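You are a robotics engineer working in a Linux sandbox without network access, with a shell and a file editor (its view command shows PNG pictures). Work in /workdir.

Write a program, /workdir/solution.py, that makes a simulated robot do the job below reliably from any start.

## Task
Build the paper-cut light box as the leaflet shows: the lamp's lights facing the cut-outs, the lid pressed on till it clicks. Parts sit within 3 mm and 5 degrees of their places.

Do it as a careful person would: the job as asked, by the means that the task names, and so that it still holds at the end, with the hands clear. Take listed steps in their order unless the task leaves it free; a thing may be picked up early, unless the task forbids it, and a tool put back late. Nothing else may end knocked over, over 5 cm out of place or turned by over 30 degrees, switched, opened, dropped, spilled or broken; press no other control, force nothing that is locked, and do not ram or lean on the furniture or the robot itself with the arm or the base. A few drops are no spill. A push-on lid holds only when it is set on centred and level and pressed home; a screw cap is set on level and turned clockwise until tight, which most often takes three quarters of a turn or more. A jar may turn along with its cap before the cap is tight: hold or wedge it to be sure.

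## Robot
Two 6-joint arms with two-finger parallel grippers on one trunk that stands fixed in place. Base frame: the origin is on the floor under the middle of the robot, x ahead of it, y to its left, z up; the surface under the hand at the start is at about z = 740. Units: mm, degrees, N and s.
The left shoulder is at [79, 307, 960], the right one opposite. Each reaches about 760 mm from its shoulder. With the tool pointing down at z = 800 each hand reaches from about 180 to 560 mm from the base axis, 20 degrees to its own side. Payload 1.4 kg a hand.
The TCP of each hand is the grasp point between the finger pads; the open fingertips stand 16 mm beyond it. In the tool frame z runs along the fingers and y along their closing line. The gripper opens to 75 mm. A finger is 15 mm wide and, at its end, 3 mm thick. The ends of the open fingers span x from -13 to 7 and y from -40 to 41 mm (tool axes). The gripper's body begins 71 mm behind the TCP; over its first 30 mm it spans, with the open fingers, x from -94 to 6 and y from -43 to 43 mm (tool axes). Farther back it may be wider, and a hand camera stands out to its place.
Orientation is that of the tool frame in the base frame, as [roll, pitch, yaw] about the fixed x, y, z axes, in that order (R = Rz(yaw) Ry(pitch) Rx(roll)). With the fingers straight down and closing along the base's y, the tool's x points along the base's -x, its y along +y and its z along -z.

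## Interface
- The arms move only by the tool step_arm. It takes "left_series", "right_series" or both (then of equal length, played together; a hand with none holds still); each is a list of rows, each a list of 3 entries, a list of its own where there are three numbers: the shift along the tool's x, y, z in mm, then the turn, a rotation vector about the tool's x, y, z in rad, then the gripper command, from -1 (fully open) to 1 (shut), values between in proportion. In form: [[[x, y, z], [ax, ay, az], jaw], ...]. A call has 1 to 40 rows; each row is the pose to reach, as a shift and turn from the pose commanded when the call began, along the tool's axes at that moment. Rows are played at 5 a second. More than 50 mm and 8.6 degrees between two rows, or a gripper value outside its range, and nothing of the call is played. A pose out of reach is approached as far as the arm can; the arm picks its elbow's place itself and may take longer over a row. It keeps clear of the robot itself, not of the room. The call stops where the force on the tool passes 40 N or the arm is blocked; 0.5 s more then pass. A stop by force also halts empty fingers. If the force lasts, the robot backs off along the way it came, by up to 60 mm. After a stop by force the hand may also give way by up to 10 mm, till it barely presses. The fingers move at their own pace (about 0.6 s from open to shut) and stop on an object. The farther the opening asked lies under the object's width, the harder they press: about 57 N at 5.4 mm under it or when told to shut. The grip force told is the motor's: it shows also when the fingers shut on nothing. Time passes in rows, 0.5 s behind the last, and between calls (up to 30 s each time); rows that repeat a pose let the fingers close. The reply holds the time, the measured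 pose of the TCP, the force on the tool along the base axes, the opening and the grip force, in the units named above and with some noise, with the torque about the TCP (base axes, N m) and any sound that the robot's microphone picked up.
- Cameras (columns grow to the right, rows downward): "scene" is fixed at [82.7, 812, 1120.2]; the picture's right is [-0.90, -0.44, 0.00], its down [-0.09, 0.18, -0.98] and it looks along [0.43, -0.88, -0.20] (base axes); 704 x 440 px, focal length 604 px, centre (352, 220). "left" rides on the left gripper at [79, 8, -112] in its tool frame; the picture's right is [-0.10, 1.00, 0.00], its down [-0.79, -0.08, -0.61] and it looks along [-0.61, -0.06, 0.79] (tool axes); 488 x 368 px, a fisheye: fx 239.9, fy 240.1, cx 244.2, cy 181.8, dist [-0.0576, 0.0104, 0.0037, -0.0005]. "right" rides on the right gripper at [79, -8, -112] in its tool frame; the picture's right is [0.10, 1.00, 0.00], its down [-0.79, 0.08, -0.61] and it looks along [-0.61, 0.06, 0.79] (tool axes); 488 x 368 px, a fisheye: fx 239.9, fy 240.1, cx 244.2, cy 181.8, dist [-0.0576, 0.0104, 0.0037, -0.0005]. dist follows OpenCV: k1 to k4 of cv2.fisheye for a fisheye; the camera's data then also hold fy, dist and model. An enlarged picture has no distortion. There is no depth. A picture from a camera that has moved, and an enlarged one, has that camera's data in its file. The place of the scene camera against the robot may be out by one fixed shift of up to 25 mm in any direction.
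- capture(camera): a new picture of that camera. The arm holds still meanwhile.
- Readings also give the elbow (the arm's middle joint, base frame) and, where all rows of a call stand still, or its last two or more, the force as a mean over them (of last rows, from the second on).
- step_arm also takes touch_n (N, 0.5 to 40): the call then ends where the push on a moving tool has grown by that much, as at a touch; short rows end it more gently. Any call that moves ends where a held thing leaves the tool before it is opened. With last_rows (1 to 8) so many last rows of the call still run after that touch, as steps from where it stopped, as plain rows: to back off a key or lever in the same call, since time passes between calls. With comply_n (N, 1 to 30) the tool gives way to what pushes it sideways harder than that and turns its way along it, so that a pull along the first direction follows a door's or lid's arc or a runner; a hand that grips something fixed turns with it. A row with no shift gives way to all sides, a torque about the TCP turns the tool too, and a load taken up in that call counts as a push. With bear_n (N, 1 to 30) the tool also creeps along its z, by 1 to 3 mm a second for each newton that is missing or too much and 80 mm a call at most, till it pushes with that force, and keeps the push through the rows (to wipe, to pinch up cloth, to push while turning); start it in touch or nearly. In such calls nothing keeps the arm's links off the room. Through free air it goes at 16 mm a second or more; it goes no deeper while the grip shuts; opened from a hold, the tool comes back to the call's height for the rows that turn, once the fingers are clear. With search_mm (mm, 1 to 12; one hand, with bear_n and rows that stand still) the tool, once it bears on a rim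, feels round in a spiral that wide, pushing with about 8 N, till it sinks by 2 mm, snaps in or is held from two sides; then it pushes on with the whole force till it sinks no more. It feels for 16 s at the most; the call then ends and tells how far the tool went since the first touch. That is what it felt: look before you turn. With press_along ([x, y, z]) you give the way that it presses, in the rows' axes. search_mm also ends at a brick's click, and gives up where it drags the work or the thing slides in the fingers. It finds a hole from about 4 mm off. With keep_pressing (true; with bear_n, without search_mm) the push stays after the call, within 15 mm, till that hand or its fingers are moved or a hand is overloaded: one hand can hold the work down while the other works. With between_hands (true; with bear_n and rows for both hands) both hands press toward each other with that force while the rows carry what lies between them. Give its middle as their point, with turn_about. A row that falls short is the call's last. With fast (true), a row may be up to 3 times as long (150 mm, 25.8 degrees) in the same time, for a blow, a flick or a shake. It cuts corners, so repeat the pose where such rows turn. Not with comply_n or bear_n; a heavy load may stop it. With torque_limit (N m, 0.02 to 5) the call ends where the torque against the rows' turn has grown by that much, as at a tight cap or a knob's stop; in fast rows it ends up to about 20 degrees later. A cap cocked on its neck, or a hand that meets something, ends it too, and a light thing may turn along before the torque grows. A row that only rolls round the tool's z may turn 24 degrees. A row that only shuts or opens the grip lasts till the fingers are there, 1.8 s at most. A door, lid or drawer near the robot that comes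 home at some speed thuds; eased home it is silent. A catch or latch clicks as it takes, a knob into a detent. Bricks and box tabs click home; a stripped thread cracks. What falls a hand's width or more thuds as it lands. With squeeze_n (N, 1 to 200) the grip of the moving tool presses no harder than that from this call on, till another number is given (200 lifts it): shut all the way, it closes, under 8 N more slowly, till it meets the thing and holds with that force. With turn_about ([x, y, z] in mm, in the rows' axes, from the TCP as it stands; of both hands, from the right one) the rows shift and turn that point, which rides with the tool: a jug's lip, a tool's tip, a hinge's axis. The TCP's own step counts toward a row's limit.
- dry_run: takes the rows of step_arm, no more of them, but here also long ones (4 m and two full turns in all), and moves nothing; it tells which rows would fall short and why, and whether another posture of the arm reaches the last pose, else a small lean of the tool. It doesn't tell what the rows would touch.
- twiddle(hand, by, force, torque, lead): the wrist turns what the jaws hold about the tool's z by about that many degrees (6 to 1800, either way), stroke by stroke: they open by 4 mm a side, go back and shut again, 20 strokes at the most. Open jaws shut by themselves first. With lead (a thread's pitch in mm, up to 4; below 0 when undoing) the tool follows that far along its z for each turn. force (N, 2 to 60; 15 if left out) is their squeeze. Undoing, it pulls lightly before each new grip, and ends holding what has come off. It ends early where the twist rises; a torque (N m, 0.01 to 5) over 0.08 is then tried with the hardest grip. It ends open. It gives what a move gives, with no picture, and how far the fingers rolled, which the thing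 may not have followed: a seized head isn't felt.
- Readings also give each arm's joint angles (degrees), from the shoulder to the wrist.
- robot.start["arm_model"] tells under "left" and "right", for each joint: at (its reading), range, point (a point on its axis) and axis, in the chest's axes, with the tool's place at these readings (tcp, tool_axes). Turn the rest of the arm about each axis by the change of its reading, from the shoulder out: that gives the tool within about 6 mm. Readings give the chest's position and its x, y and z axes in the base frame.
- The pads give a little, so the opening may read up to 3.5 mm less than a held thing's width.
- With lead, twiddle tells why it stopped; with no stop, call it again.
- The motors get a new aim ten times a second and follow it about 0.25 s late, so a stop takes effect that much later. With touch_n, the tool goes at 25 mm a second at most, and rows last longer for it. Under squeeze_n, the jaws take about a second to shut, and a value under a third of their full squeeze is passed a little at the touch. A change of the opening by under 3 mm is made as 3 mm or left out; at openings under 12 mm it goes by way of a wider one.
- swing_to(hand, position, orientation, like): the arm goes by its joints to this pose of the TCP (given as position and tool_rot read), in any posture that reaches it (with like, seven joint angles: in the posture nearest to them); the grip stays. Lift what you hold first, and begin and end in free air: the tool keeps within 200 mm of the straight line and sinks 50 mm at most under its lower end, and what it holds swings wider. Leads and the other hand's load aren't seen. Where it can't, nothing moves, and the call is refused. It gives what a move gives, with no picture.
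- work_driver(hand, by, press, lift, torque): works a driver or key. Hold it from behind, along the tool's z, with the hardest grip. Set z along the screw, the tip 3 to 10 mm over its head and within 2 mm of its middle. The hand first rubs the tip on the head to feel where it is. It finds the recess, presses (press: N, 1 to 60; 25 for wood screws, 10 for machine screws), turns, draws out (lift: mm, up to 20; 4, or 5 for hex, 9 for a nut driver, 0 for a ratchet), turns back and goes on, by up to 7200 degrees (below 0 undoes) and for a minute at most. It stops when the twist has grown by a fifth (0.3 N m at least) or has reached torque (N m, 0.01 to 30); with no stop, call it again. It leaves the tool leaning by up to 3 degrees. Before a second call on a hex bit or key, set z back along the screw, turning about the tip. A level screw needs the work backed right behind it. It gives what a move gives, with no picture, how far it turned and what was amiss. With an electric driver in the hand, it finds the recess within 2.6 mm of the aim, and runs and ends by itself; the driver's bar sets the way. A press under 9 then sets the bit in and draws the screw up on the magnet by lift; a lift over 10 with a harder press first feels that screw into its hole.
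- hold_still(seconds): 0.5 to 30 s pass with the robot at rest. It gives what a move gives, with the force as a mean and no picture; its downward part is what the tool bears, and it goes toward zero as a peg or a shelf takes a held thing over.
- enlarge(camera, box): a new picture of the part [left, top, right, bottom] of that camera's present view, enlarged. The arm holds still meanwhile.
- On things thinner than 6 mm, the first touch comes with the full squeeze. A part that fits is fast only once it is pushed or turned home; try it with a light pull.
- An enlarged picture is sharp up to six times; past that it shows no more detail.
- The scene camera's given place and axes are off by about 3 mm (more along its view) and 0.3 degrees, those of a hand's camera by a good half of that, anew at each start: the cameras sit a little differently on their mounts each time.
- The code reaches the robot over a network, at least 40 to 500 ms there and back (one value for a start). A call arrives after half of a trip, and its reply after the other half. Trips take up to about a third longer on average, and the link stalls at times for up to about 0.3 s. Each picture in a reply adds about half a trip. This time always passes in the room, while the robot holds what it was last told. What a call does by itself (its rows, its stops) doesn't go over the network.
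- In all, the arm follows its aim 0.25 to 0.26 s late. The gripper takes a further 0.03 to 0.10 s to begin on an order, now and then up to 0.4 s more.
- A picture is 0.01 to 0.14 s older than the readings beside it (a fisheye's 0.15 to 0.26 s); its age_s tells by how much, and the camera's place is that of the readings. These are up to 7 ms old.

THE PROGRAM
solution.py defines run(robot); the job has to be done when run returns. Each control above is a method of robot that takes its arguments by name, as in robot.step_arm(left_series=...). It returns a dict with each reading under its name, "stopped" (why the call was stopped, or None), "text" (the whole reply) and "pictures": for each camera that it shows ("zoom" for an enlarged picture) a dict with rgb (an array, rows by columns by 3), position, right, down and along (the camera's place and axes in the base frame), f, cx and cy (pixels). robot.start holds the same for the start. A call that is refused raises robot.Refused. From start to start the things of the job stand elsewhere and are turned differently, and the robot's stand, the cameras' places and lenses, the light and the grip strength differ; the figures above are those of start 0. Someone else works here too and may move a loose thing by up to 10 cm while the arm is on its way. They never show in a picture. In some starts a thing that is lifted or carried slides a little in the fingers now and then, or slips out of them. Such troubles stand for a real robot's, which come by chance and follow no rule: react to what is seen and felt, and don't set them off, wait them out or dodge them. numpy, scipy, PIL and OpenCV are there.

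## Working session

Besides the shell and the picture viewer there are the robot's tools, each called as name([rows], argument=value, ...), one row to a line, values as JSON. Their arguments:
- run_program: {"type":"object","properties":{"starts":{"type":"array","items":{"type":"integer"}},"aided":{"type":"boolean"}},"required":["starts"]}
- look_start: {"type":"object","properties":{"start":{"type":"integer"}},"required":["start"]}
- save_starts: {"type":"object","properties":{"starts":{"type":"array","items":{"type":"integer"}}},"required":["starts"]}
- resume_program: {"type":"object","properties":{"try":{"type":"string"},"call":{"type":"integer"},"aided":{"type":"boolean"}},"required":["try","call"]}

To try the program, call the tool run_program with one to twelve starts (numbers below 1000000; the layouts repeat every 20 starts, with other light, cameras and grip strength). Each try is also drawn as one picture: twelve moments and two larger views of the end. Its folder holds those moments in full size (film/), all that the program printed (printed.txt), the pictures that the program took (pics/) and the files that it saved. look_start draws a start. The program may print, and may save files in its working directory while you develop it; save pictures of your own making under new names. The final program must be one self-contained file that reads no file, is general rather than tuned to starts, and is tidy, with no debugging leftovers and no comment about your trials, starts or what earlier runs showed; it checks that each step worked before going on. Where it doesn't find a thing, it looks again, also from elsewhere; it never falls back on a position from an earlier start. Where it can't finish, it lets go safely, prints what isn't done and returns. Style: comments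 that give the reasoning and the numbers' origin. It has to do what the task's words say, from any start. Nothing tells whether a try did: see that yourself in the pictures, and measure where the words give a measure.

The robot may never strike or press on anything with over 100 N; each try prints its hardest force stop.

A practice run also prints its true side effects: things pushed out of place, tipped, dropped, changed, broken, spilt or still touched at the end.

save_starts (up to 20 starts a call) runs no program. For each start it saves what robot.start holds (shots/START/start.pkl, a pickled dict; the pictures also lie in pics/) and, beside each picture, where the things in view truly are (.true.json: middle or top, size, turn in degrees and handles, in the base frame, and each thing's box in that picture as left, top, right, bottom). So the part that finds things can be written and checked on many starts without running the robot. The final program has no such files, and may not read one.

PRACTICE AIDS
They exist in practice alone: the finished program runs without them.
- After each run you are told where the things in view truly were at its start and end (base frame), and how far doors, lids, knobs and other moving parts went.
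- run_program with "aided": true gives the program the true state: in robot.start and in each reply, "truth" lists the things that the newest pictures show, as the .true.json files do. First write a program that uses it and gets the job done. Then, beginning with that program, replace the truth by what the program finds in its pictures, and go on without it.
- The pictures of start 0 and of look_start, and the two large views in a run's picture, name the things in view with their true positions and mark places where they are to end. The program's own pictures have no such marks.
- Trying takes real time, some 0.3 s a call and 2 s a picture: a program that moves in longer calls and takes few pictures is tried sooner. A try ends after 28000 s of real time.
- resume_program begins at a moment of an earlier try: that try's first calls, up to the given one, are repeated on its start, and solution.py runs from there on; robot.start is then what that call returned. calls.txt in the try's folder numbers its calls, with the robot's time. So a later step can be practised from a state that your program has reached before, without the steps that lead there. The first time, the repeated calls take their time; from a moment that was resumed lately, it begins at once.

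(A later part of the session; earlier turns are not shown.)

```bash
cd /workdir; cat src/c_arm.py src/d_world.py
```

```text
# -------------------------------------------------------------------------------- arm control

FRICTION = np.array([.38, 1.3, .85, .9, .9, .65])   # degrees by which a joint trails its aim,
SCATTER = np.array([.08, .2, .3, .24, .14, .13])    # and how that varies from move to move
STIFFNESS = np.array([80, 80, 80, 25, 10, 10.])     # N m/rad, roughly, from the force readings
LEVERS = np.array([9, 9, 7, 5, 4, 3.])              # mm that the hand sweeps for each degree


def allowed(aim):
    """A joint aim that the robot can take: within the ranges, and short of a straight elbow."""
    return np.clip(aim, LOWEST - [0, 0, 6, 0, 0, 0] + .3, HIGHEST - .3)


class Goal:
    """A tool pose, judged at probe points that ride on the tool, with a tolerance (mm) along
    each axis of a reference pose."""

    def __init__(self, tool, probes, reference, tolerance):
        self.tool, self.probes = tool, probes
        self.scale = reference[:3, :3] / tolerance

    def errors(self, tools):
        miss = (moved(tools, self.probes) - moved(self.tool, self.probes)) @ self.scale
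        return miss.reshape(miss.shape[:-2] + (-1,))

    def miss(self, arm):
        """The worst error, in tolerances."""
        return abs(self.errors(arm.pose)).max()


class Arm(Body):
    """One arm. As a Body, its pose is the best knowledge of where the tool truly is."""

    def __init__(self, world, name, side):
        super().__init__(name, None, np.eye(4))
        self.world, self.side, self.opening = world, side, 75.
        start = world.robot.start
        self.offsets = np.zeros(6)     # true joint angles less the read ones
        self.slip = np.eye(4)          # what the offsets leave unexplained near the last look
        self.stations = []             # pairs of read joint angles and seen tool pose
        self.seen_at = np.full(6, np.inf)              # the joint angles at the last look
        self.note(start)
        picture = start['pictures'][name]
        axes = np.c_[picture['right'], picture['down'], picture['along']]
        camera = pose(picture['position'], Rotation.from_matrix(axes).as_matrix())
        self.mount = inv(chain(side, self.q)[0]) @ camera
        self.aim = self.q
        # A joint rests at aim - sag - way * friction. Both are learned with a Kalman filter.
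        self.trail = np.c_[np.zeros(6), FRICTION]
        self.doubt = np.tile(np.diag([.1, .04]), (6, 1, 1))

    @property
    def camera(self):
        return self.pose @ self.mount

    @property
    def load(self):
        return next((body for body in self.world.bodies if body.parent is self), None)

    def tool_at(self, q):
        return inv(self.world.board_pose) @ chain(self.side, q + self.offsets)[0] @ self.slip

    def joints_at(self, T):
        return joints_for(self.side, self.world.board_pose @ T @ inv(self.slip)) - self.offsets

    def trust(self):
        """Keeps what a look has shown of the tool's pose, for the moves near it."""
        self.slip = np.eye(4)
        self.slip = inv(self.tool_at(self.q)) @ self.place

    def balls(self, q, opening=None, tool=None, loaded=False):
        """Centres and radii of balls that fill the arm at joint angles q: 12 for the links, then
        the gripper's, then points on its load."""
        centres, radii = link_balls(chain(self.side, q + self.offsets)[1])
        hand = gripper_balls(self.side, self.width if opening is None else opening)
        if loaded and self.load:
            shape = self.load.shape
            rim = moved(self.load.place, np.r_[shape.corners, shape.points[::7]])
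            hand = np.r_[hand, np.c_[rim, np.zeros(len(rim))]]
        tool = self.tool_at(q) if tool is None else tool
        return (np.concatenate([moved(inv(self.world.board_pose), centres),
                                moved(tool, hand[:, :3])], -2), np.r_[radii, hand[:, 3]])

    def note(self, reply):
        """Takes over a reply's readings. The tool's pose sharpens the rounded joint angles."""
        q = np.delete(reply[self.name + '_joint angles'], 2)
        R = Rotation.from_euler('xyz', reply[self.name + '_tool_rot'], degrees=True).as_matrix()
        tools = chain(self.side, q + np.r_[np.zeros((1, 6)), np.eye(6) * .1])[0]
        noise = np.array([.15] * 3 + [.07] * 3)
        jacobian = (gap(tools[0], tools[1:]) / .1 / noise).T
        miss = gap(tools[0], pose(reply[self.name + '_position'], R)) / noise
        self.q = q + np.linalg.solve(jacobian.T @ jacobian + np.eye(6) / .07 ** 2,
                                     jacobian.T @ miss)
        self.width = reply[self.name + '_gripper_width']
        self.place = self.tool_at(self.q)

    def send(self, aims, **options):
        """Plays joint aims as rows. A stop leaves the robot's own aim unknown, near the hand."""
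        rows = [self.aim]
        for aim in aims:               # a row may go 50 mm and 8.6 degrees
            step = gap(*chain(self.side, [rows[-1], aim])[0])
            count = 1 + int(max(norm(step[:3]) / 45, norm(step[3:]) / 7.8))
            rows += list(np.linspace(rows[-1], aim, count + 1)[1:])
        for first in range(1, len(rows), 40):
            batch = rows[first:first + 40]
            series = [[step[:3].tolist(), np.radians(step[3:]).tolist(), 1 - self.opening / 37.5]
                      for step in gap(chain(self.side, self.aim)[0], chain(self.side, batch)[0])]
            reply = self.world.call('step_arm', **{self.name + '_series': series}, **options)
            self.aim = batch[-1]
            if reply['stopped']:
                self.aim = self.q
                self.doubt[:, 0, 0] += .5
                break
        return reply

    def follow(self, path, free=True, **options):
        """Moves through joint angles, leading each joint by its friction. The last row takes
        the lead off again, because a joint that is left under strain creeps and jumps.

        free says that nothing is touched, so that what the joints trail by can be learned.
        """
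        start, at, way, aims = self.q, self.q, np.zeros(6), []
        sag, friction = self.trail.T
        for q in path:
            moving = abs(q - at) > np.where(np.sign(q - at) == way, .01, .1)
            way, at = np.where(moving, np.sign(q - at), way), np.where(moving, q, at)
            aims.append(allowed(at + sag + way * friction))
        reply = self.send(aims + aims[-1:] * 2 + [allowed(at + sag)], **options)
        # Both change with the posture, the sag more so.
        self.doubt += np.diag([.002, .0006]) * (.5 + min(abs(self.q - start).max(), 40))
        if free and not reply['stopped']:
            for j in np.flatnonzero(way):
                row = np.array([1, way[j]])
                gain = self.doubt[j] @ row / (row @ self.doubt[j] @ row + SCATTER[j] ** 2)
                self.trail[j] += gain * (aims[-1][j] - self.q[j] - row @ self.trail[j])
                self.doubt[j] -= np.outer(gain, row @ self.doubt[j])
            self.trail[:, 1] = np.clip(self.trail[:, 1], .5 * FRICTION, 1.8 * FRICTION)
        return reply

    def sweep(self, corners):
        """Goes from joint angles to joint angles, easing in and out of each leg."""
        path, at = [], self.q
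        for corner in corners:
            # 50 mm by the levers is well inside a row's limits of 50 mm and 8.6 degrees.
            count = 2 + int(max(abs(corner - at) @ LEVERS / 50, abs(corner - at).sum() / 7) * 1.5)
            share = np.arange(1, count + 1) / count
            path += list(at + np.outer(share * share * (3 - 2 * share), corner - at))
            at = corner
        return self.follow(path)

    def glide(self, T, step=8, **options):
        """Moves the tool along a straight line."""
        way = gap(self.pose, T)
        count = 1 + int(max(norm(way[:3]) / step, norm(way[3:]) / 2))
        path = self.joints_at(self.pose @ twist(np.outer(np.arange(1, count + 1) / count, way)))
        if leeway(path).min() < -4 or abs(np.diff(np.r_[[self.q], path], axis=0)).max() > 25:
            raise Trouble(f'the {self.name} arm cannot reach along its line')
        return self.follow(path, **options)

    def settle(self, goal, rounds=6):
        """Creeps to a pose. Each joint that moves adds its scatter while the others stick fast,
        so each round moves only the set of joints that promises the smallest error."""
        for _ in range(rounds):
            errors = goal.errors(self.tool_at(self.q + np.r_[np.zeros((1, 6)), np.eye(6) * .1]))
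            error, jacobian = errors[0], (errors[1:] - errors[0]).T / .1
            if abs(error).max() < 1:
                return
            choices = []
            for chosen in grid(*[(0, 1)] * 6)[1:]:
                active = jacobian * chosen
                step = -np.linalg.solve(active.T @ active + .1 * np.eye(6), active.T @ error)
                step = np.clip(self.q + step, LOWEST - [0, 0, 3, 0, 0, 0], HIGHEST) - self.q
                step *= abs(step) > .1
                choices.append((norm(error + active @ step) ** 2 + norm(active * SCATTER) ** 2 / 2
                                + .1 * step @ step + 1000 * (not step.any()), step))
            step = min(choices, key=lambda choice: choice[0])[1]
            count = 1 + int(abs(step).sum() / 3)
            self.follow(self.q + np.outer(np.arange(1, count + 1) / count, step))

    def descent(self, q, point):
        """The joints' change that lowers a point on the tool by 1 mm, with the shoulder alone."""
        heights = moved(self.tool_at(q + np.outer([0, 1], [0, 1, 0, 0, 0, 0])), [point])[:, 0, 2]
        return np.array([0, 1, 0, 0, 0, 0]) / (heights[0] - heights[1])

    def press(self, rest, newtons):
        """Pushes straight down on what the tool rests on at these joint angles.

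        A lower pose as the aim would also bend the soft wrist and shove the work aside, so each
        joint's aim is led by just the torque that it has to give.
        """
        heights = self.tool_at(rest + np.r_[np.zeros((1, 6)), np.eye(6)])[:, 2, 3]
        lead = np.degrees(newtons * np.degrees(heights[0] - heights[1:]) / 1000 / STIFFNESS)
        aim = allowed(rest + lead + self.trail[:, 0] + np.clip(lead, -1, 1) * self.trail[:, 1])
        count = 2 + int(abs(aim - self.aim).sum() / 3)
        return self.send([*np.linspace(self.aim, aim, count)[1:], aim, aim])

    def grip(self, opening):
        """Works the fingers and returns the opening that they come to."""
        self.opening = opening
        self.send([self.aim] * 5)      # a second: they take 0.6 s and may start 0.4 s late
        return self.width

    def shoot(self):
        return Shot(self, self.world.call('capture', camera=self.name)['pictures'][self.name])

    def enlarge(self, whole, focus):
        """A list with an enlargement that holds the focus points, if they are in view."""
        pixels = whole.project(focus)
        pixels = pixels[whole.shows(pixels)]
        if len(pixels) < 2:
            return []
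        size = np.array(whole.rgb.shape[1::-1])
        half = np.clip(np.ptp(pixels, axis=0).max() / 2 + 12, 45, 120)
        middle = np.clip((pixels.min(0) + pixels.max(0)) / 2, half, size - half)
        reply = self.world.call('enlarge', camera=self.name,
                                box=np.r_[middle - half, middle + half].tolist())
        return [Shot(self, reply['pictures']['zoom'])]


# ------------------------------------------------------------------- the scene and ways through it

MAT_HEIGHT = 748                       # the table's top plus the board's 8 mm; refined by the looks
SPARE = 25                             # mm kept free around a travelling arm
HAND_SLACK = [8, 8, 8, 2, 2, 2]
STANDING = [4, 4, .01, .01, .01, 2]    # the slacks of a thing on the mat: seen from afar,
NUDGED = [1.5, 1.5, .01, .01, .01, .7]             # touched since it was seen closely,
AT_REST = [.2, .2, .01, .01, .01, .1]              # and left alone


def block_distance(points, T, hull):
    """Signed distance of points from a block."""
    beyond = abs(moved(inv(T), points) - hull.mean(0)) - np.ptp(hull, axis=0) / 2
    return norm(np.maximum(beyond, 0), axis=-1) + np.minimum(beyond.max(-1), 0)


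def ball_distance(a, a_radii, b, b_radii):
    """The least distance between two sets of balls."""
    squares = ((a * a).sum(-1)[..., None] + (b * b).sum(-1)[..., None, :]
               - 2 * a @ np.swapaxes(b, -1, -2))
    return (np.sqrt(np.maximum(squares, 0)) - a_radii[:, None] - b_radii).min((-1, -2))


class World:
    """The robot, the bodies that it has found, and what keeps the arms off them."""

    def __init__(self, robot):
        self.robot, self.bodies = robot, []
        self.random = np.random.default_rng(0)
        self.board_pose = pose([450, 0, MAT_HEIGHT])   # only a frame to work in till it is found
        self.arms = [Arm(self, 'left', 1), Arm(self, 'right', -1)]

    def other(self, arm):
        return self.arms[arm is self.arms[0]]

    def call(self, control, **arguments):
        reply = getattr(self.robot, control)(**arguments)
        if 'left_position' in reply:
            for arm in self.arms:
                arm.note(reply)
        return reply

    def hidden(self, eye, points, arms=None):
        covered = np.zeros(len(points), bool)
        for body in self.bodies:
            back = inv(body.pose)
            covered |= behind_blocks(moved(back, [eye])[0], moved(back, points), body.shape.blocks)
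        for arm in self.arms if arms is None else arms:
            covered |= behind_balls(eye, points, *arm.balls(arm.q, tool=arm.pose))
        return covered

    def calibrate(self, arms):
        """Explains all looks so far by one pose of the board and constant joint offsets."""
        for arm in arms:
            arm.stations = [s for s in arm.stations if abs(s[0] - arm.q).max() > 8][-11:]
            arm.stations.append((arm.q, arm.pose))
        origin = pose([*self.board_pose[:2, 3], MAT_HEIGHT])

        def misses(values):
            # The board lies level; the readings are some degrees off; posture adds 0.5 degrees.
            parts = [values / np.r_[200, 200, 4, .3, .3, 20, [1.5] * 12]]
            for arm, offsets in zip(self.arms, values[6:].reshape(2, 6)):
                if arm.stations:
                    q, seen = map(np.array, zip(*arm.stations))
                    miss = gap(chain(arm.side, q + offsets)[0], origin @ twist(values[:6]) @ seen)
                    parts.append((miss / [2.5, 2.5, 2.5, .5, .5, .5]).ravel())
            return np.concatenate(parts)

        guess = np.r_[gap(origin, self.board_pose), self.arms[0].offsets, self.arms[1].offsets]
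        values = least_squares(misses, guess, loss='soft_l1', f_scale=2, max_nfev=15).x
        self.board_pose = origin @ twist(values[:6])
        for arm, offsets in zip(self.arms, values[6:].reshape(2, 6)):
            arm.offsets = offsets
            arm.trust()

    def obstacles(self, ignore):
        to_board = inv(self.board_pose)
        blocks = [(np.eye(4), [(-2000, -2000, -100), (2000, 2000, 0)]),
                  # the leaflet leans back from just behind the board; a wall stands to the right
                  (pose([MAT[0], 0, -8], turn(1, 28)), [(0, -330, 0), (200, 330, 305)]),
                  (np.eye(4), [(-2000, -900, 0), (2000, -650, 2000)]),
                  # the robot's own plate and mast
                  (to_board, [(-76, -425, 815), (163, 425, 872)]),
                  (to_board, [(-60, -50, 872), (60, 50, 2000)])]
        blocks += [(pose([x, y, 0]), [(-12, -51, 0), (12, 51, HOLDER_HEIGHT)]) for x, y in HOLDERS]
        blocks += [(pose([*LAMP_HOLDER, 0]), [(-19, -69, 0), (19, 69, HOLDER_HEIGHT)])]
        blocks += [(body.pose, body.shape.hull) for body in self.bodies[1:]
                   if body not in ignore and not isinstance(body.parent, Arm)]
        return [(T, np.array(hull, float)) for T, hull in blocks]

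    def clearance(self, arm, q, opening=None, ignore=(), alone=False):
        """mm of free space round an arm and its load, for rows of joint angles.

        Bodies in ignore don't count, nor does the other arm if alone is set.
        """
        centres, radii = arm.balls(q, opening, loaded=arm.load not in ignore)
        free = np.full(len(q), np.inf)
        for T, hull in self.obstacles(ignore):
            free = np.minimum(free, (block_distance(centres, T, hull) - radii).min(-1))
        upper, hand = slice(0, 6), slice(12, None)
        free = np.minimum(free, ball_distance(centres[:, upper], radii[upper],
                                              centres[:, hand], radii[hand]))
        if not alone:
            other = self.other(arm)
            free = np.minimum(free, ball_distance(
                centres, radii, *other.balls(other.q, loaded=other.load not in ignore)))
        return free

    def route(self, arm, goal, counts=(60, 250)):
        """Joint angles to pass on the way to a goal, from a roadmap that is checked as needed."""
        ends = np.array([arm.q, goal])
        room = self.clearance(arm, ends)

        def passable(q):
            # Next to the two ends, where it may be tight, the room needed grows with the way.
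            away = abs(q[:, None] - ends) @ LEVERS
            needed = np.minimum(SPARE, (room - 1.5 + .06 * away).min(1))
            return (self.clearance(arm, q) >= needed) & (leeway(q) > min(0, *leeway(ends)) - 1)

        def link_is_free(a, b):
            count = 3 + int(abs(b - a) @ LEVERS / 20)
            return passable(a + np.outer(np.linspace(0, 1, count), b - a)).all()

        if link_is_free(*ends):
            return [goal]
        tools = arm.tool_at(ends)
        escapes = np.concatenate([arm.joints_at(backed(raised(tools, up), back))
                                  for up, back in grid((0, 15, 40, 80), (0, 25, 60))[1:]])
        for count in counts:
            between = arm.q + np.outer(self.random.uniform(-.1, 1.1, count), goal - arm.q)
            spread = self.random.normal(size=(count, 6)) * self.random.uniform(3, 25, (count, 1))
            nodes = np.r_[escapes, between + spread]
            nodes = np.r_[ends, nodes[passable(nodes)]]
            lengths = norm((nodes[:, None] - nodes) * LEVERS, axis=-1) + 20
            checked = set()
            for _ in range(600):
                distance, previous = dijkstra(lengths, indices=1, return_predecessors=True)
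                if np.isinf(distance[0]):
                    break
                path = [0]
                while path[-1] != 1:
                    path.append(previous[path[-1]])
                for a, b in set(zip(path, path[1:])) - checked:
                    checked.add((a, b))
                    if not link_is_free(nodes[a], nodes[b]):
                        lengths[a, b] = lengths[b, a] = np.inf
                        break
                else:
                    return list(nodes[path[1:]])
        return None

    def travel(self, arm, goal):
        """Takes an arm through free air to joint angles; the other one makes way if it must."""
        other = self.other(arm)
        crowded = self.clearance(arm, goal[None])[0] < min(
            SPARE, self.clearance(arm, goal[None], alone=True)[0])
        if crowded and other.load is None:
            self.park(other)
        for _ in range(3):
            corners = self.route(arm, goal)
            if corners is None and other.load is None:
                self.park(other)
            elif corners is not None and not arm.sweep(corners)['stopped']:
                return
        raise Trouble(f'the {arm.name} arm finds no free way')

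    def go(self, arm, T):
        """Travels to a tool pose. What the last look taught holds only near where it was made."""
        if abs(arm.joints_at(T) - arm.q).max() > 15:
            arm.slip = np.eye(4)
        self.travel(arm, np.clip(arm.joints_at(T), LOWEST, HIGHEST))

    def park(self, arm):
        """Draws an arm back to its own side, high over the board's end."""
        goal = np.array([-10., -15, 85, 60, 90, 0])
        if abs(goal - arm.q).max() > 3:
            corners = self.route(arm, goal)
            if corners is None or arm.sweep(corners)['stopped']:
                raise Trouble(f'the {arm.name} arm cannot draw back')
            arm.slip = np.eye(4)

    def viewpoints(self, arm, targets, merit, distances):
        """Joint angles from which an arm's camera sees most of the target points, best first.

        merit rates directions from the targets to the camera; about 1 is worth a quarter of them.
        """
        count, draw = 6000, self.random
        outward = unit(draw.normal(size=(count, 3)) * [1, 1, .5] + [0, 0, .8])
        distance = draw.uniform(*distances, count)
        # The fingers point roughly at the targets: beside them lies the picture's free half.
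        ahead = unit(-outward + .2 * draw.normal(size=(count, 3)))
        across = unit(np.cross(ahead, draw.normal(size=(count, 3))))
        R = np.stack([np.cross(across, ahead), across, ahead], -1)
        eyes = targets.mean(0) + outward * distance[:, None]
        tools = pose(eyes - R @ arm.mount[:3, 3], R)
        q = arm.joints_at(tools)
        cost = distance / 200 + abs(q - arm.q) @ LEVERS / 1500 - merit(outward)
        order = [k for k in np.argsort(cost) if leeway(q[k]) > 6][:300]
        order = np.array(order, int)[self.clearance(arm, q[order]) > SPARE + 15][:50]
        gripper = gripper_balls(arm.side, arm.width)
        for k in order:
            seen = ~self.hidden(eyes[k], targets, [self.other(arm)])
            local = moved(inv(tools[k]), targets)
            seen &= ~behind_balls(arm.mount[:3, 3], local, gripper[:, :3], gripper[:, 3] + 5)
            rays = unit(moved(inv(arm.mount), local))
            seen &= (rays[:, 2] > .7) & (abs(rays[:, 1]) < .62)     # well inside the picture
            cost[k] -= 4 * seen.mean()
        return q[order[cost[order].argsort()]]

    def watch(self, arm, targets, merit=lambda outward: outward[:, 2], distances=(190, 330)):
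        """Takes an arm's camera to the best place to look from that it finds a way to."""
        arm.slip = np.eye(4)
        for goal in self.viewpoints(arm, targets, merit, distances)[:12]:
            corners = self.route(arm, goal, counts=(60,))
            if corners is not None and not arm.sweep(corners)['stopped']:
                return
        raise Trouble(f'the {arm.name} camera finds no place to look from')
```

```bash
cd /workdir; cat src/e_scene.py src/f_plan.py
```

```text
# ------------------------------------------------------------------------------ finding the kit

# The leaflet's order, from the window backward, with each cut-out's tones against the grey mat:
# lightness, red over blue and green over the other two, as Shot reckons them.
CUT_OUTS = {'snowman': (.1, 0, 0), 'fir tree': (-.7, -.3, .4), 'village': (-.7, 1.1, -.55),
            'mountain': (-.35, -.7, .3), 'night sky': (-.8, -1, -.1)}
SURE, LIKELY = .5, .35                 # shares of a body's edges that pictures have to confirm


class Scene(World):
    """Finds the kit and keeps track of it."""

    def __init__(self, robot):
        super().__init__(robot)
        self.board = Body('board', board_shape(), pose())
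        self.frame = Body('frame', frame_shape(), pose([*FRAME_MARK, 0]))
        self.cards = [Body('cut-out', card_shape(), pose([x, y, 0])) for x, y in HOLDERS]
        self.lamp = Body('lamp', lamp_shape(), pose([*LAMP_HOLDER, 0]))
        self.lid = Body('lid', lid_shape(), pose())

    def find_board(self):
        """Looks from both sides, and from other places if that shows no board."""
        kit = [self.board, self.frame, self.lamp, *self.cards]
        for x, y, pitch in ((330, 190, 15), (380, 230, 28), (290, 260, 5)):
            self.bodies = []
            for arm in self.arms:
                R = turn(2, -15 * arm.side) @ turn(1, -pitch) @ DOWN
                self.go(arm, inv(self.board_pose) @ pose([x, y * arm.side, 1000 + 2 * pitch], R))
            shots, supports = [arm.shoot() for arm in self.arms], []
            self.bodies = kit
            for shot in shots:
                fit = Fit(self, [shot], {shot.arm: [100, 100, 15, 4, 4, 8]})
                fit.sweep_table(shot)
                fit.aim_camera(shot, 3)
                supports.append(fit.support(self.board))
            # Each camera puts the board somewhere in the base frame; the two have to agree.
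            boards = [chain(arm.side, arm.q)[0] @ inv(arm.pose) for arm in self.arms]
            if min(supports) > SURE and norm(gap(*boards)[:3]) < 80:
                self.board_pose = pose([*boards[0][:2, 3], MAT_HEIGHT])
                self.calibrate(self.arms)
                return
            for arm in self.arms:
                arm.place = arm.tool_at(arm.q)
        raise Trouble('the board with the kit is not to be seen')

    def look(self, arms, part=None, slack=None, focus=None):
        """Fits these hands' cameras, the frame and the bodies in slack to new pictures.

        The frame and the given part are searched for if they aren't where they should be.
        """
        shots = [arm.shoot() for arm in arms]
        for shot in shots:
            arm = shot.arm
            fit = Fit(self, [shot], {arm: HAND_SLACK})
            fit.refine()
            if abs(arm.q - arm.seen_at).max() > 10 or fit.support(self.board) < SURE:
                fit.restore(fit.expected)
                fit.aim_camera(shot, 7 if len(arm.stations) < 3 else 4)
            arm.seen_at = arm.q
        zooms = [] if focus is None else [z for s in shots for z in s.arm.enlarge(s, focus)]
        slack = {**dict.fromkeys(arms, HAND_SLACK), self.frame: AT_REST, **(slack or {})}
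        fit = Fit(self, shots + zooms, slack)
        fit.refine((4, 3, 2, 2))
        for body in (self.frame, part):
            if body and fit.support(body) < SURE and self.search_near(body, shots, fit):
                fit = Fit(self, shots + zooms, slack)
                fit.refine((4, 3, 2, 2))
        if zooms:                      # rows of like edges allow false fits: start anew nearby
            for arm in arms:
                about = pose(focus.mean(0))
                places = about @ twist(self.random.normal(size=(3, 6))) @ inv(about) @ arm.place
                fit.best_of(arm, [arm.place, *places], reaches=(8, 6, 4, 3, 2, 2))
        # Only a view that holds enough of the standing kit tells where a hand is on the board.
        self.calibrate([arm for arm in arms if fit.anchors[arm] > 60])
        return fit

    def search_near(self, body, shots, fit):
        """Searches a body wherever it can have got to. Says whether anything was changed."""
        if body.parent is None and body in (self.frame, self.lid):
            return fit.seen[body] > 40 and self.search_mat(body, shots)
        if body.parent is self.frame:                  # it may hang anywhere in its slot
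            Fit(self, shots, {body: [1, 1, 30, 1, .3, .3]}).seek(
                body, (0, 0, 60, 0, 0, 0), [2] * 6)
        elif body.parent in [shot.arm for shot in shots]:          # it may slide in the fingers
            Fit(self, shots, {body: [4, 10, 10, 12, 4, 2]}).seek(
                body, (15, 0, 15, 0, 28, 0), (2.5, 1, 2.5, 1, 2, 1), inv(body.place))
        else:
            Fit(self, shots, fit.slack).shift_camera(shots[0], body)
        return True

    def search_mat(self, body, shots):
        """Searches these pictures for a thing that stands loose near where it was."""
        fit = Fit(self, shots, {body: [100, 100, .01, .01, .01, 90]})
        fit.seek(body, (120, 160, 0, 0, 0, 90), (5, 5, 1, 1, 1, 5))
        if fit.support(body) > SURE and fit.seen[body] > 30:
            return True
        fit.restore(fit.expected)
        return False

    def find_loose(self, body):
        """Looks for the lid or the frame from new places."""
        around = body.pose[:3, 3] + grid(span(100, 50), span(140, 70), [30])
        for arm in [arm for arm in self.arms if arm.load is None] * 2:
            self.watch(arm, around, distances=(280, 400))
            if self.search_mat(body, self.look([arm]).shots):
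                return
        raise Trouble(f'the {body.name} is not to be seen')

    def tones_of(self, shot, points):
        """The median tones at those of the points that a picture shows, or None."""
        pixels = shot.project(points)
        seen = shot.shows(pixels) & ~self.hidden(shot.arm.camera[:3, 3], points)
        return np.median(shot.sample(pixels)[seen], axis=0) if seen.sum() >= 5 else None

    def name_cards(self, shots):
        """Tells the cut-outs apart by their colours, and sorts them into the leaflet's order."""
        bare = grid(span(140, 20), span(340, 20), [.5])
        band = grid((-1.1, 1.1), span(60, 5), (89, 95))
        tones = []
        for card in self.cards:
            views = [(self.tones_of(shot, moved(card.pose, band)), self.tones_of(shot, bare))
                     for shot in shots]
            views = [a - b for a, b in views if a is not None and b is not None]
            if not views:
                return False
            tones.append(np.mean(views, axis=0))
        wanted = np.array(list(CUT_OUTS.values()))
        order = min(itertools.permutations(range(5)),
                    key=lambda order: norm(np.array(tones)[list(order)] - wanted))
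        self.cards = [self.cards[k] for k in order]
        for card, name in zip(self.cards, CUT_OUTS):
            card.name = name
        return True

    def survey(self):
        """Finds the board, then the cut-outs and the lid from the front."""
        self.find_board()
        front = grid((-130, -20), span(280, 40), (0, 90))
        for _ in range(3):
            for arm in self.arms:
                self.watch(arm, front[front[:, 1] * arm.side > -130],
                           lambda outward: outward[:, 2] - outward[:, 0], distances=(320, 420))
            fit = self.look(self.arms, slack={self.frame: NUDGED})
            if fit.support(self.board) > SURE and self.name_cards(fit.shots):
                break
        else:
            raise Trouble('the cut-outs are not to be seen')
        self.lid.place = pose([-80, 0, 0])             # the search starts amid the free mat
        self.bodies.append(self.lid)
        if not self.search_mat(self.lid, fit.shots):
            self.find_loose(self.lid)


# ------------------------------------------------------------------------------ choosing grips
# A grip is the tool's pose in the frame of the part. Costs are in points: one is worth 8 mm
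# more of a slide into the slot.

APPROACH, LIFT, HOVER = 35, 30, RIM + 18
HAND_OVER = 10                         # the cost of passing a panel to the other hand


def thickness(part):
    """What lies between the fingers: a panel, or the lid's knob."""
    return np.ptp(part.shape.blocks[-1], axis=0)[0]


def panel_grips(shape):
    """Ways to pinch a panel by the faces of its solid top or side band, and their costs."""
    half_thick, half_wide, high = shape.hull[1]
    side, lean, along, depth = grid((-1, 1), span(88, 4), span(60, 10), (4, 9, 14)).T
    R = turn(0, lean) @ turn(2, 90 * side) @ DOWN
    grips = pose(np.c_[0 * along, along, high - depth] - R @ [0, 0, 16], R)
    pad = grid(np.arange(-43, 7, 2), [0], np.arange(-19, 16, 2))
    pad = pad[pad[:, 0] > pad[:, 2] - 21]              # a finger's face is a triangle
    _, y, z = np.moveaxis(abs(moved(grips, pad)), -1, 0)
    area = 4 * ((y < half_wide) & (z < high) & ((z > high - 16) | (y > half_wide - 13))).sum(1)
    balls = gripper_balls(0, 2 * half_thick + 14)
    room = block_distance(moved(grips, balls[:, :3]), pose(), shape.hull) - balls[:, 3]
    good = (room[:, balls[:, 2] < -40].min(1) > 6) & (area > 200)
    return grips[good], 500 / area[good] + abs(grips[good, 1, 3]) / 60


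def release_heights(part, frame, grips):
    """How high in the frame a panel has to be let go. The fingers stay over the rim: between
    two cut-outs they would have no room to open."""
    balls = gripper_balls(0, thickness(part) + 14)
    centres, heights = moved(grips, balls[:, :3]), np.arange(FLOOR, 80, 2)
    room = np.array([(block_distance(centres + [0, 0, height], pose(), frame.shape.hull)
                      - balls[:, 3]).min(1) for height in heights])
    release = heights[np.minimum((room < 4).sum(0), len(heights) - 1)]
    # A camera that hangs below the fingers has to stay over the holders.
    return np.maximum(release, HOLDER_HEIGHT + 12 - (centres[..., 2] - balls[:, 3]).min(1))


def overhang(arm, grips):
    """How far a gripper reaches past the middle of a panel, toward the other hand."""
    balls = gripper_balls(arm.side, 40)
    return (balls[:, 3] - arm.side * moved(grips, balls[:, :3])[..., 1]).max(-1)


def strain(room):
    """A cost for little leeway in the joints; under 4 degrees is too little to correct in."""
    return np.where(room < 4, np.inf, np.maximum(14 - room, 0) ** 2 / 20)


class Planner(Scene):
    """Chooses the arm and the grip for each part."""

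    def seated(self):
        return [body for body in self.bodies if body.parent is self.frame]

    def seat_pose(self, part, height):
        """A part's pose over its place. The lid fits both ways round; the nearer is taken."""
        if part is self.lid:
            facing = self.frame.pose[:3, 0] @ part.pose[:3, 0]
            return raised(self.frame.pose @ pose(R=turn(2, 0 if facing > 0 else 180)), height)
        x = LAMP_BAY if part is self.lamp else SLOTS[self.cards.index(part)]
        return raised(self.frame.pose @ pose([x, 0, 0]), height)

    def pose_cost(self, arm, tools, opening, ignore):
        """For each sequence of tool poses: the strain, or infinity if it is too tight there."""
        q = arm.joints_at(np.array(tools))
        cost = strain(leeway(q).min(0))
        for row in q:
            able = np.isfinite(cost)
            room = self.clearance(arm, row[able], opening, ignore, alone=True)
            cost[able] += np.where(room < 8, np.inf, np.maximum(25 - room, 0) / 8)
        return cost

    def grip_costs(self, part):
        """The grips on a panel and, for each arm, what it costs to seat the panel from each:
        directly, at best with up to two hand-overs, and if the grip is to be taken in the air."""
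        grips, holding = panel_grips(part.shape)
        release = release_heights(part, self.frame, grips)
        tools = [self.seat_pose(part, height) @ grips for height in (HOVER + 0 * release, release)]
        ignore = (part, self.frame, *self.seated())
        direct = {arm: holding + release / 8 + self.pose_cost(arm, tools, 20, ignore)
                  for arm in self.arms}
        meeting = inv(self.board_pose) @ pose([370, 0, MAT_HEIGHT + 160]) @ grips
        aloft = {arm: strain(leeway(arm.joints_at(meeting))) for arm in self.arms}
        reach, best = {arm: overhang(arm, grips) for arm in self.arms}, direct
        for _ in range(2):
            taken = {arm: best[arm] + aloft[arm] for arm in self.arms}
            passed = {arm: np.where(reach[arm][:, None] + reach[other] < -10, taken[other], np.inf)
                      for arm, other in (self.arms, self.arms[::-1])}
            best = {arm: np.minimum(direct[arm], holding + HAND_OVER + passed[arm].min(1))
                    for arm in self.arms}
        return grips, direct, best, taken

    def plan_take(self, part):
        """The arm, the grip and the tilt with which to draw a panel from its holder.

        A holder at the edge of the reach is met with the fingers tilted away from the robot.
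        """
        grips, direct, best, _ = self.grip_costs(part)
        choices = []
        for arm, tilt in itertools.product(self.arms, range(0, 21, 3)):
            able = np.flatnonzero(np.isfinite(best[arm]))
            tools = part.pose @ swivelled(grips[able], turn(1, -tilt))
            cost = best[arm][able] + .6 * tilt + self.pose_cost(
                arm, [tools, raised(tools, APPROACH)], 45, (part,))
            if np.isfinite(cost).any():
                k = able[cost.argmin()]
                choices.append((cost.min(), arm, grips[k], tilt, direct[arm][k] <= best[arm][k]))
        if not choices:
            raise Trouble(f'the {part.name} is out of reach')
        return min(choices, key=lambda choice: choice[0])[1:]

    def plan_hand_over(self, part):
        """Where in the air to hold a panel, and the other hand's grip on it."""
        giver, taker, held = part.parent, self.other(part.parent), inv(part.place)
        grips, direct, best, taken = self.grip_costs(part)
        worth = np.where(overhang(taker, grips) + overhang(giver, held) < -4, taken[taker], np.inf)
        spins = self.random.uniform(-25, 25, (600, 3))
        spots = self.random.uniform((280, -120, 100), (460, 120, 280), (600, 3))
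        places = inv(self.board_pose) @ twist(np.c_[spots + [0, 0, MAT_HEIGHT], spins])
        giving = [places @ held, places @ raised(held, APPROACH)]
        cost = norm(spins, axis=1) / 30 + self.pose_cost(giver, giving, 45, ())
        choices = []
        for k in np.argsort(worth)[:25]:
            taking = [places @ grips[k], places @ raised(grips[k], APPROACH)]
            total = cost + worth[k] + self.pose_cost(taker, taking, 55, (part,))
            for a, b in ((0, 0), (0, 1), (1, 0)):
                able = np.isfinite(total)
                room = ball_distance(*giver.balls(giver.joints_at(giving[a][able]), 45),
                                     *taker.balls(taker.joints_at(taking[b][able]), 55))
                total[able] += np.where(room < 4, np.inf, np.maximum(20 - room, 0) / 8)
            choices.append((total.min(), places[total.argmin()], grips[k],
                            direct[taker][k] <= best[taker][k]))
        total, *choice = min(choices, key=lambda choice: choice[0])
        if np.isinf(total):
            raise Trouble(f'the {part.name} cannot be handed over')
        return choice

    def plan_lid(self):
        """The arm and the grip on the knob: closing level, leaning only as the reach needs."""
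        heading, lean = grid(np.arange(0, 360, 10), span(50, 5)).T
        R = turn(2, heading) @ turn(1, lean) @ DOWN
        grips = pose([0, 0, KNOB_MIDDLE] - R @ [-2.5, 0, 6], R)
        taking = [self.lid.pose @ raised(grips, height) for height in (0, APPROACH)]
        seating = [self.seat_pose(self.lid, height) @ grips for height in (HOVER, RIM - 15)]
        choices = []
        for arm in self.arms:
            cost = abs(lean) / 8 + self.pose_cost(arm, taking, 55, (self.lid,))
            cost += self.pose_cost(arm, seating, 40, (self.lid, self.frame, *self.seated()))
            choices.append((cost.min(), arm, grips[cost.argmin()]))
        cost, arm, grip = min(choices, key=lambda choice: choice[0])
        if np.isinf(cost):
            raise Trouble('the lid is out of reach')
        return arm, grip
```

```bash
cd /workdir; cat src/g_job.py; cat t8.py t21.py
```

```text
# ------------------------------------------------------------------------------------ the job

IN_HOLDER = [.3, 1, .1, .1, 1, .2]     # slacks of a panel: it has 0.8 mm of play in its holder,
IN_HAND = [1.5, 4, 4, 3, 1, 1]         # may turn and slide between the pads,
IN_SLOT = [1, 1, 3, 1, .3, .3]         # and is guided in the frame
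LID_IN_HAND = [2, 2, 2, 3, 3, 3]

# A gate is where a part's underside has to be in line: the height to start from, the gate's own,
# how far to keep toward the window there, and the height to end at. The lamp has only 1 mm of
# play to the back wall, so it passes the rim farther forward and is lined up again inside.
CARD_GATES = [(RIM + 5, RIB_TOP - 3, 0, RIB_TOP - 7)]
LAMP_GATES = [(RIM + 5, RIM, 1.2, RIM - 4.5), (RIM - 4, RIB_TOP - 1, 0, RIB_TOP - 7)]
LID_GATES = [(RIM + 5, RIM - 1, 0, RIM - 4.5)]


class Job(Planner):
    """Builds the box."""

    def close_in(self, arm, part, grip, slack):
        """Lowers the open fingers round a part, correcting by the hand's own camera.

        Says whether the part was there.
        """
        arm.opening = thickness(part) + 36
        self.go(arm, part.pose @ raised(grip, APPROACH))
        for height in (15, 0, 0):
            expected = part.pose
            fit = self.look([arm], part, slack)
            if fit.support(part) < LIKELY - .1 or norm(gap(expected, part.pose)[:3]) > 15:
                arm.glide(raised(arm.pose, APPROACH))
                return False
            tool = part.pose @ raised(grip, height)
            if norm(gap(arm.pose, tool)[:3]) > 8:
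                arm.glide(tool)
            # Across the fingers it has to be right, along them less so.
            probes = np.array([[0, 0, 10], [-45, 0, -10], [0, 0, -45]])
            arm.settle(Goal(tool, probes, tool, [2, 1.2, 2]), 3)
        return True

    def clasp(self, arm, part):
        """Shuts the fingers and checks that they stop on the part. The pads give up to 3.5 mm."""
        if not max(.2, thickness(part) - 4) < arm.grip(0) < thickness(part) + 6:
            arm.grip(thickness(part) + 36)
            arm.glide(raised(arm.pose, APPROACH))
            raise Trouble(f'the fingers missed the {part.name}')

    def hold(self, arm, part):
        """Notes a part as held. The flat pads bring it square between them."""
        part.attach(arm)
        arm.doubt[1:4, 0, 0] += .1     # its weight adds to the sag
        across = part.place[:3, 0] if part is not self.lid else None
        if across is not None:
            R = Rotation.align_vectors([0, np.sign(across[1]), 0], across)[0].as_matrix()
            part.place = pose(R=R) @ part.place
            part.place[1, 3] = 0

    def take(self, part):
        """Draws a panel from its holder. Returns whether this grip can seat it."""
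        arm, grip, tilt, direct = self.plan_take(part)
        if not self.close_in(arm, part, swivelled(grip, turn(1, -tilt)), {part: IN_HOLDER}):
            raise Trouble(f'the {part.name} is not seen in its holder')
        self.clasp(arm, part)
        # As it rises, the panel gains play and tips till it lies along the tilted fingers.
        out = part.pose @ pose([0, 0, HOLDER_HEIGHT], turn(1, -tilt))
        self.hold(arm, part)
        arm.glide(out @ inv(part.place), step=3, free=False)
        arm.glide(raised(arm.pose, LIFT - HOLDER_HEIGHT))
        return direct

    def hand_over(self, part):
        """Passes a panel to the other hand. Returns whether the new grip can seat it."""
        giver, taker = part.parent, self.other(part.parent)
        self.look([giver], part, {part: IN_HAND})
        place, grip, direct = self.plan_hand_over(part)
        self.go(giver, place @ inv(part.place))
        self.look([giver], part, {part: IN_HAND})
        if not self.close_in(taker, part, grip, {giver: HAND_SLACK}):
            raise Trouble(f'the {taker.name} camera does not see the {part.name}')
        self.clasp(taker, part)
        away = part.pose @ raised(inv(part.place), APPROACH)
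        self.hold(taker, part)
        giver.grip(thickness(part) + 30)
        giver.glide(away)
        return direct

    def carrying(self, part, height, tolerance=1, tool=None):
        """The goal that holds a part over its place, judged at its lower corners and aloft."""
        marks = np.r_[part.shape.corners[::2], [.5 * part.shape.hull[1] * [0, 0, 1]]]
        tool = self.seat_pose(part, height) @ inv(part.place) if tool is None else tool
        return Goal(tool, moved(part.place, marks), self.frame.pose, tolerance)

    def mouth(self, part):
        """Points round the rim where a part goes in."""
        width = max(8, part.shape.hull[1, 0])
        return moved(self.seat_pose(part, RIM), grid((-width, width), span(68, 34), [1]))

    def measure(self, part, closely=False):
        """Looks with both hands at a part and the frame. Says whether both were made out."""
        slack = LID_IN_HAND if part is self.lid else IN_HAND if part.parent in self.arms else IN_SLOT
        focus = np.r_[self.mouth(part), moved(part.pose, .7 * part.shape.corners)]
        fit = self.look(self.arms, part, {part: slack, self.frame: NUDGED}, focus if closely else None)
        return min(fit.support(part), fit.support(self.frame)) > LIKELY

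    def bring_over(self, part):
        """Carries a part over its place, with the other hand looking on from a slant."""
        arm = part.parent
        for _ in range(4):
            if self.carrying(part, HOVER, 8).miss(arm) > 1:
                self.go(arm, self.carrying(part, HOVER).tool)
            targets = np.r_[self.mouth(part), moved(part.pose, part.shape.points[::12]),
                            moved(self.frame.pose, grid((-49, 49), span(78, 39), [RIM + 1]))]
            self.watch(self.other(arm), targets,
                       lambda way: -6 * (abs(way[:, 0]) - .65) ** 2 - 7 * (way[:, 2] - .52) ** 2)
            if self.measure(part, closely=True) and self.carrying(part, HOVER, 25).miss(arm) < 1:
                return
        raise Trouble(f'the {part.name} is not seen over the frame')

    def poised(self, part, start, gate, forward):
        """The goal from which the shoulder alone lowers a part exactly through a gate's height."""
        arm = part.parent
        q = arm.joints_at(pose([-forward, 0, 0]) @ self.carrying(part, gate).tool)
        tool = arm.tool_at(q - (start - gate) * arm.descent(q, part.place[:3, 3]))
        return self.carrying(part, start, [.8, .6 if part is self.lamp else 1, 2], tool)

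    def line_up(self, part, *way):
        """Corrects a part's place till a new look finds it within a third of what is caught."""
        arm = part.parent
        if self.poised(part, *way).miss(arm) > 4:
            arm.glide(self.poised(part, *way).tool, step=4)
        for leniency in (1.2, 1.3, 1.5, 1.7, 1.9, 2.2):
            arm.settle(self.poised(part, *way), 8)
            if self.measure(part, closely=True) and self.poised(part, *way).miss(arm) < leniency:
                return True
        return False

    def dip(self, part, gate, end):
        """Lowers a part by the shoulder alone, which hardly scatters sideways and pushes with
        a few newtons only. Says whether the part's underside got through the gate."""
        arm = part.parent
        for _ in range(3):
            above = part.pose[2, 3] - end
            if above > 1.2:
                step = above * arm.descent(arm.q, part.place[:3, 3])
                arm.follow(arm.q + np.outer([.25, .5, .75, 1], step), free=False)
        return moved(part.pose, part.shape.corners[::2])[:, 2].max() < max(gate - 1, end + 2.5)

    def enter(self, part):
        """Takes a part through its gates. Says whether it got through all."""
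        gates = LID_GATES if part is self.lid else LAMP_GATES if part is self.lamp else CARD_GATES
        return all(self.line_up(part, start, gate, forward) and self.dip(part, gate, end)
                   for start, gate, forward, end in gates)

    def slide_down(self, part):
        """Lowers a panel in its slot in stages. Says whether it went on, and not astray."""
        arm = part.parent
        release = release_heights(part, self.frame, inv(part.place)[None])[0]
        for height in sorted({max(75, release), release}, reverse=True):
            arm.glide(self.carrying(part, height).tool, step=4, free=False)
            if not self.measure(part) or self.carrying(part, height, [5, 6, 8]).miss(arm) > 1:
                return False
        return True

    def insert(self, part):
        arm = part.parent
        for _ in range(7):
            self.bring_over(part)
            if self.enter(part) and self.slide_down(part):
                break
            arm.glide(raised(arm.pose, HOVER - part.pose[2, 3]), step=4, free=False)
        else:
            raise Trouble(f'the {part.name} does not go into its slot')
        part.attach(self.frame)
        arm.grip(thickness(part) + 13)
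        part.place = inv(self.frame.pose) @ self.seat_pose(part, FLOOR)
        arm.glide(raised(arm.pose, 25), free=False)
        self.measure(part, closely=True)

    def fit_panel(self, part):
        direct = self.take(part)
        for _ in range(3):
            direct = direct or self.hand_over(part)
        self.insert(part)

    def take_lid(self):
        lid = self.lid
        for _ in range(4):
            arm, grip = self.plan_lid()
            expected = lid.pose
            if self.close_in(arm, lid, grip, {lid: STANDING}):
                self.clasp(arm, lid)
                self.hold(arm, lid)
                arm.glide(raised(arm.pose, LIFT), step=4, free=False)
                return
            if norm(gap(expected, lid.pose)[:3]) < 15:
                self.find_loose(lid)
        raise Trouble('the lid could not be taken')

    def press_lid(self):
        """Sets the lid into the rim and presses ever harder. Says whether it clicked."""
        lid, arm = self.lid, self.lid.parent
        replies = []
        self.measure(lid)
        if self.carrying(lid, RIM - 4, [3, 3, 3]).miss(arm) > 1:
            return False
        rest = arm.q
        for newtons in range(3, 34, 3):
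            replies.append(arm.press(rest, newtons))
            if any('snap' in reply['text'] for reply in replies) or replies[-1]['stopped']:
                break
        arm.press(arm.q, 0)
        return any('snap' in reply['text'] for reply in replies)

    def close_box(self):
        lid = self.lid
        self.take_lid()
        arm = lid.parent
        for _ in range(4):
            self.bring_over(lid)
            if self.enter(lid) and self.press_lid():
                break
            arm.glide(raised(arm.pose, HOVER - lid.pose[2, 3]), step=4, free=False)
        else:
            raise Trouble('the lid does not click home')
        lid.attach(self.frame)
        arm.grip(thickness(lid) + 30)
        arm.glide(raised(arm.pose, APPROACH), free=False)
        self.measure(lid, closely=True)

    def build(self):
        self.survey()
        for part in self.cards + [self.lamp]:
            self.fit_panel(part)
        self.close_box()
        for arm in self.arms:
            self.park(arm)


def run(robot):
    try:
        Job(robot).build()
    except (Trouble, robot.Refused) as trouble:
        print('Not finished:', trouble)
from dev import *
lay=sorted({(470,-75),(420,-25),(420,75),(520,75),(470,75),(370,-25),(520,25),(370,75),(420,25),(370,25),(320,-25),(420,125),(520,-75),(470,25),(370,-75)})
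lay=[l for l in lay if l[0]>=int(sys.argv[1])]
def desc(G): return f'th {np.degrees(np.arctan2(G[1,2],-G[2,2])):4.0f} cam {"top" if G[2,0]>0 else "low"} tcp {G[1:3,3].round()}'
for b in lay:
    j=Job(Replay('runs/008_start0/log.pkl')); j.bodies=[j.board,j.frame,j.lamp,*j.cards,j.lid]; j.lid.place=pose([-100,0,0])
    j.board_pose=pose([*b,748]); t=time.time(); print(b)
    for p,n in zip(j.cards+[j.lamp],list(CUT_OUTS)+['lamp']):
        try:
            arm,G,tilt,direct=j.plan_take(p)
            print(f'   {n:10s} {arm.name:5s} {desc(G)} tilt {tilt}',arm.joints_at(p.pose@swivelled(G,turn(1,-tilt))).round(),end=' ')
            for _ in range(3):
                if direct: break
                p.parent=arm; p.place=inv(G)
                place,G2,direct=j.plan_hand_over(p); a2=j.other(arm)
                print('\n        HAND at',gap(pose(),place).round(),arm.joints_at(place@G).round(),a2.name,desc(G2),a2.joints_at(place@G2).round(),end=' ')
                arm,G=a2,G2
            print('drop',release_heights(p,j.frame,G[None])[0].round()-8,arm.joints_at(j.seat_pose(p,HOVER)@G).round())
        except Trouble as e: print('  ',n,e)
        p.parent=None; p.place=j.seat_pose(p,FLOOR); p.attach(j.frame)
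    arm,G=j.plan_lid(); print('   lid',arm.name,np.degrees(np.arccos(-G[2,2])).round(),arm.joints_at(j.seat_pose(j.lid,HOVER)@G).round(),'t',time.time()-t)
# replay a run and keep the state after each look
from dev import *
import copy
run=sys.argv[1]; r=Replay(run+'/log.pkl'); j=Job(r); os.makedirs(run+'/states',exist_ok=True); n=[0]
look=j.look
def keep(arms,part=None,slack=None,focus=None):
    f=look(arms,part,slack,focus); n[0]+=1
    j.robot=None; del j.look
    for s in f.shots: s.maps={}
    T=[s.tones for s in f.shots]
    for s in f.shots: s.tones=s.tones.astype(np.float16)
    pickle.dump((j,f,part),open(f'{run}/states/{n[0]:03d}.pkl','wb'))
    for s,t in zip(f.shots,T): s.tones=t
    j.robot=r; j.look=keep
    return f
j.look=keep
try: j.build()
except Exception as e: print(e)
print(n)
```

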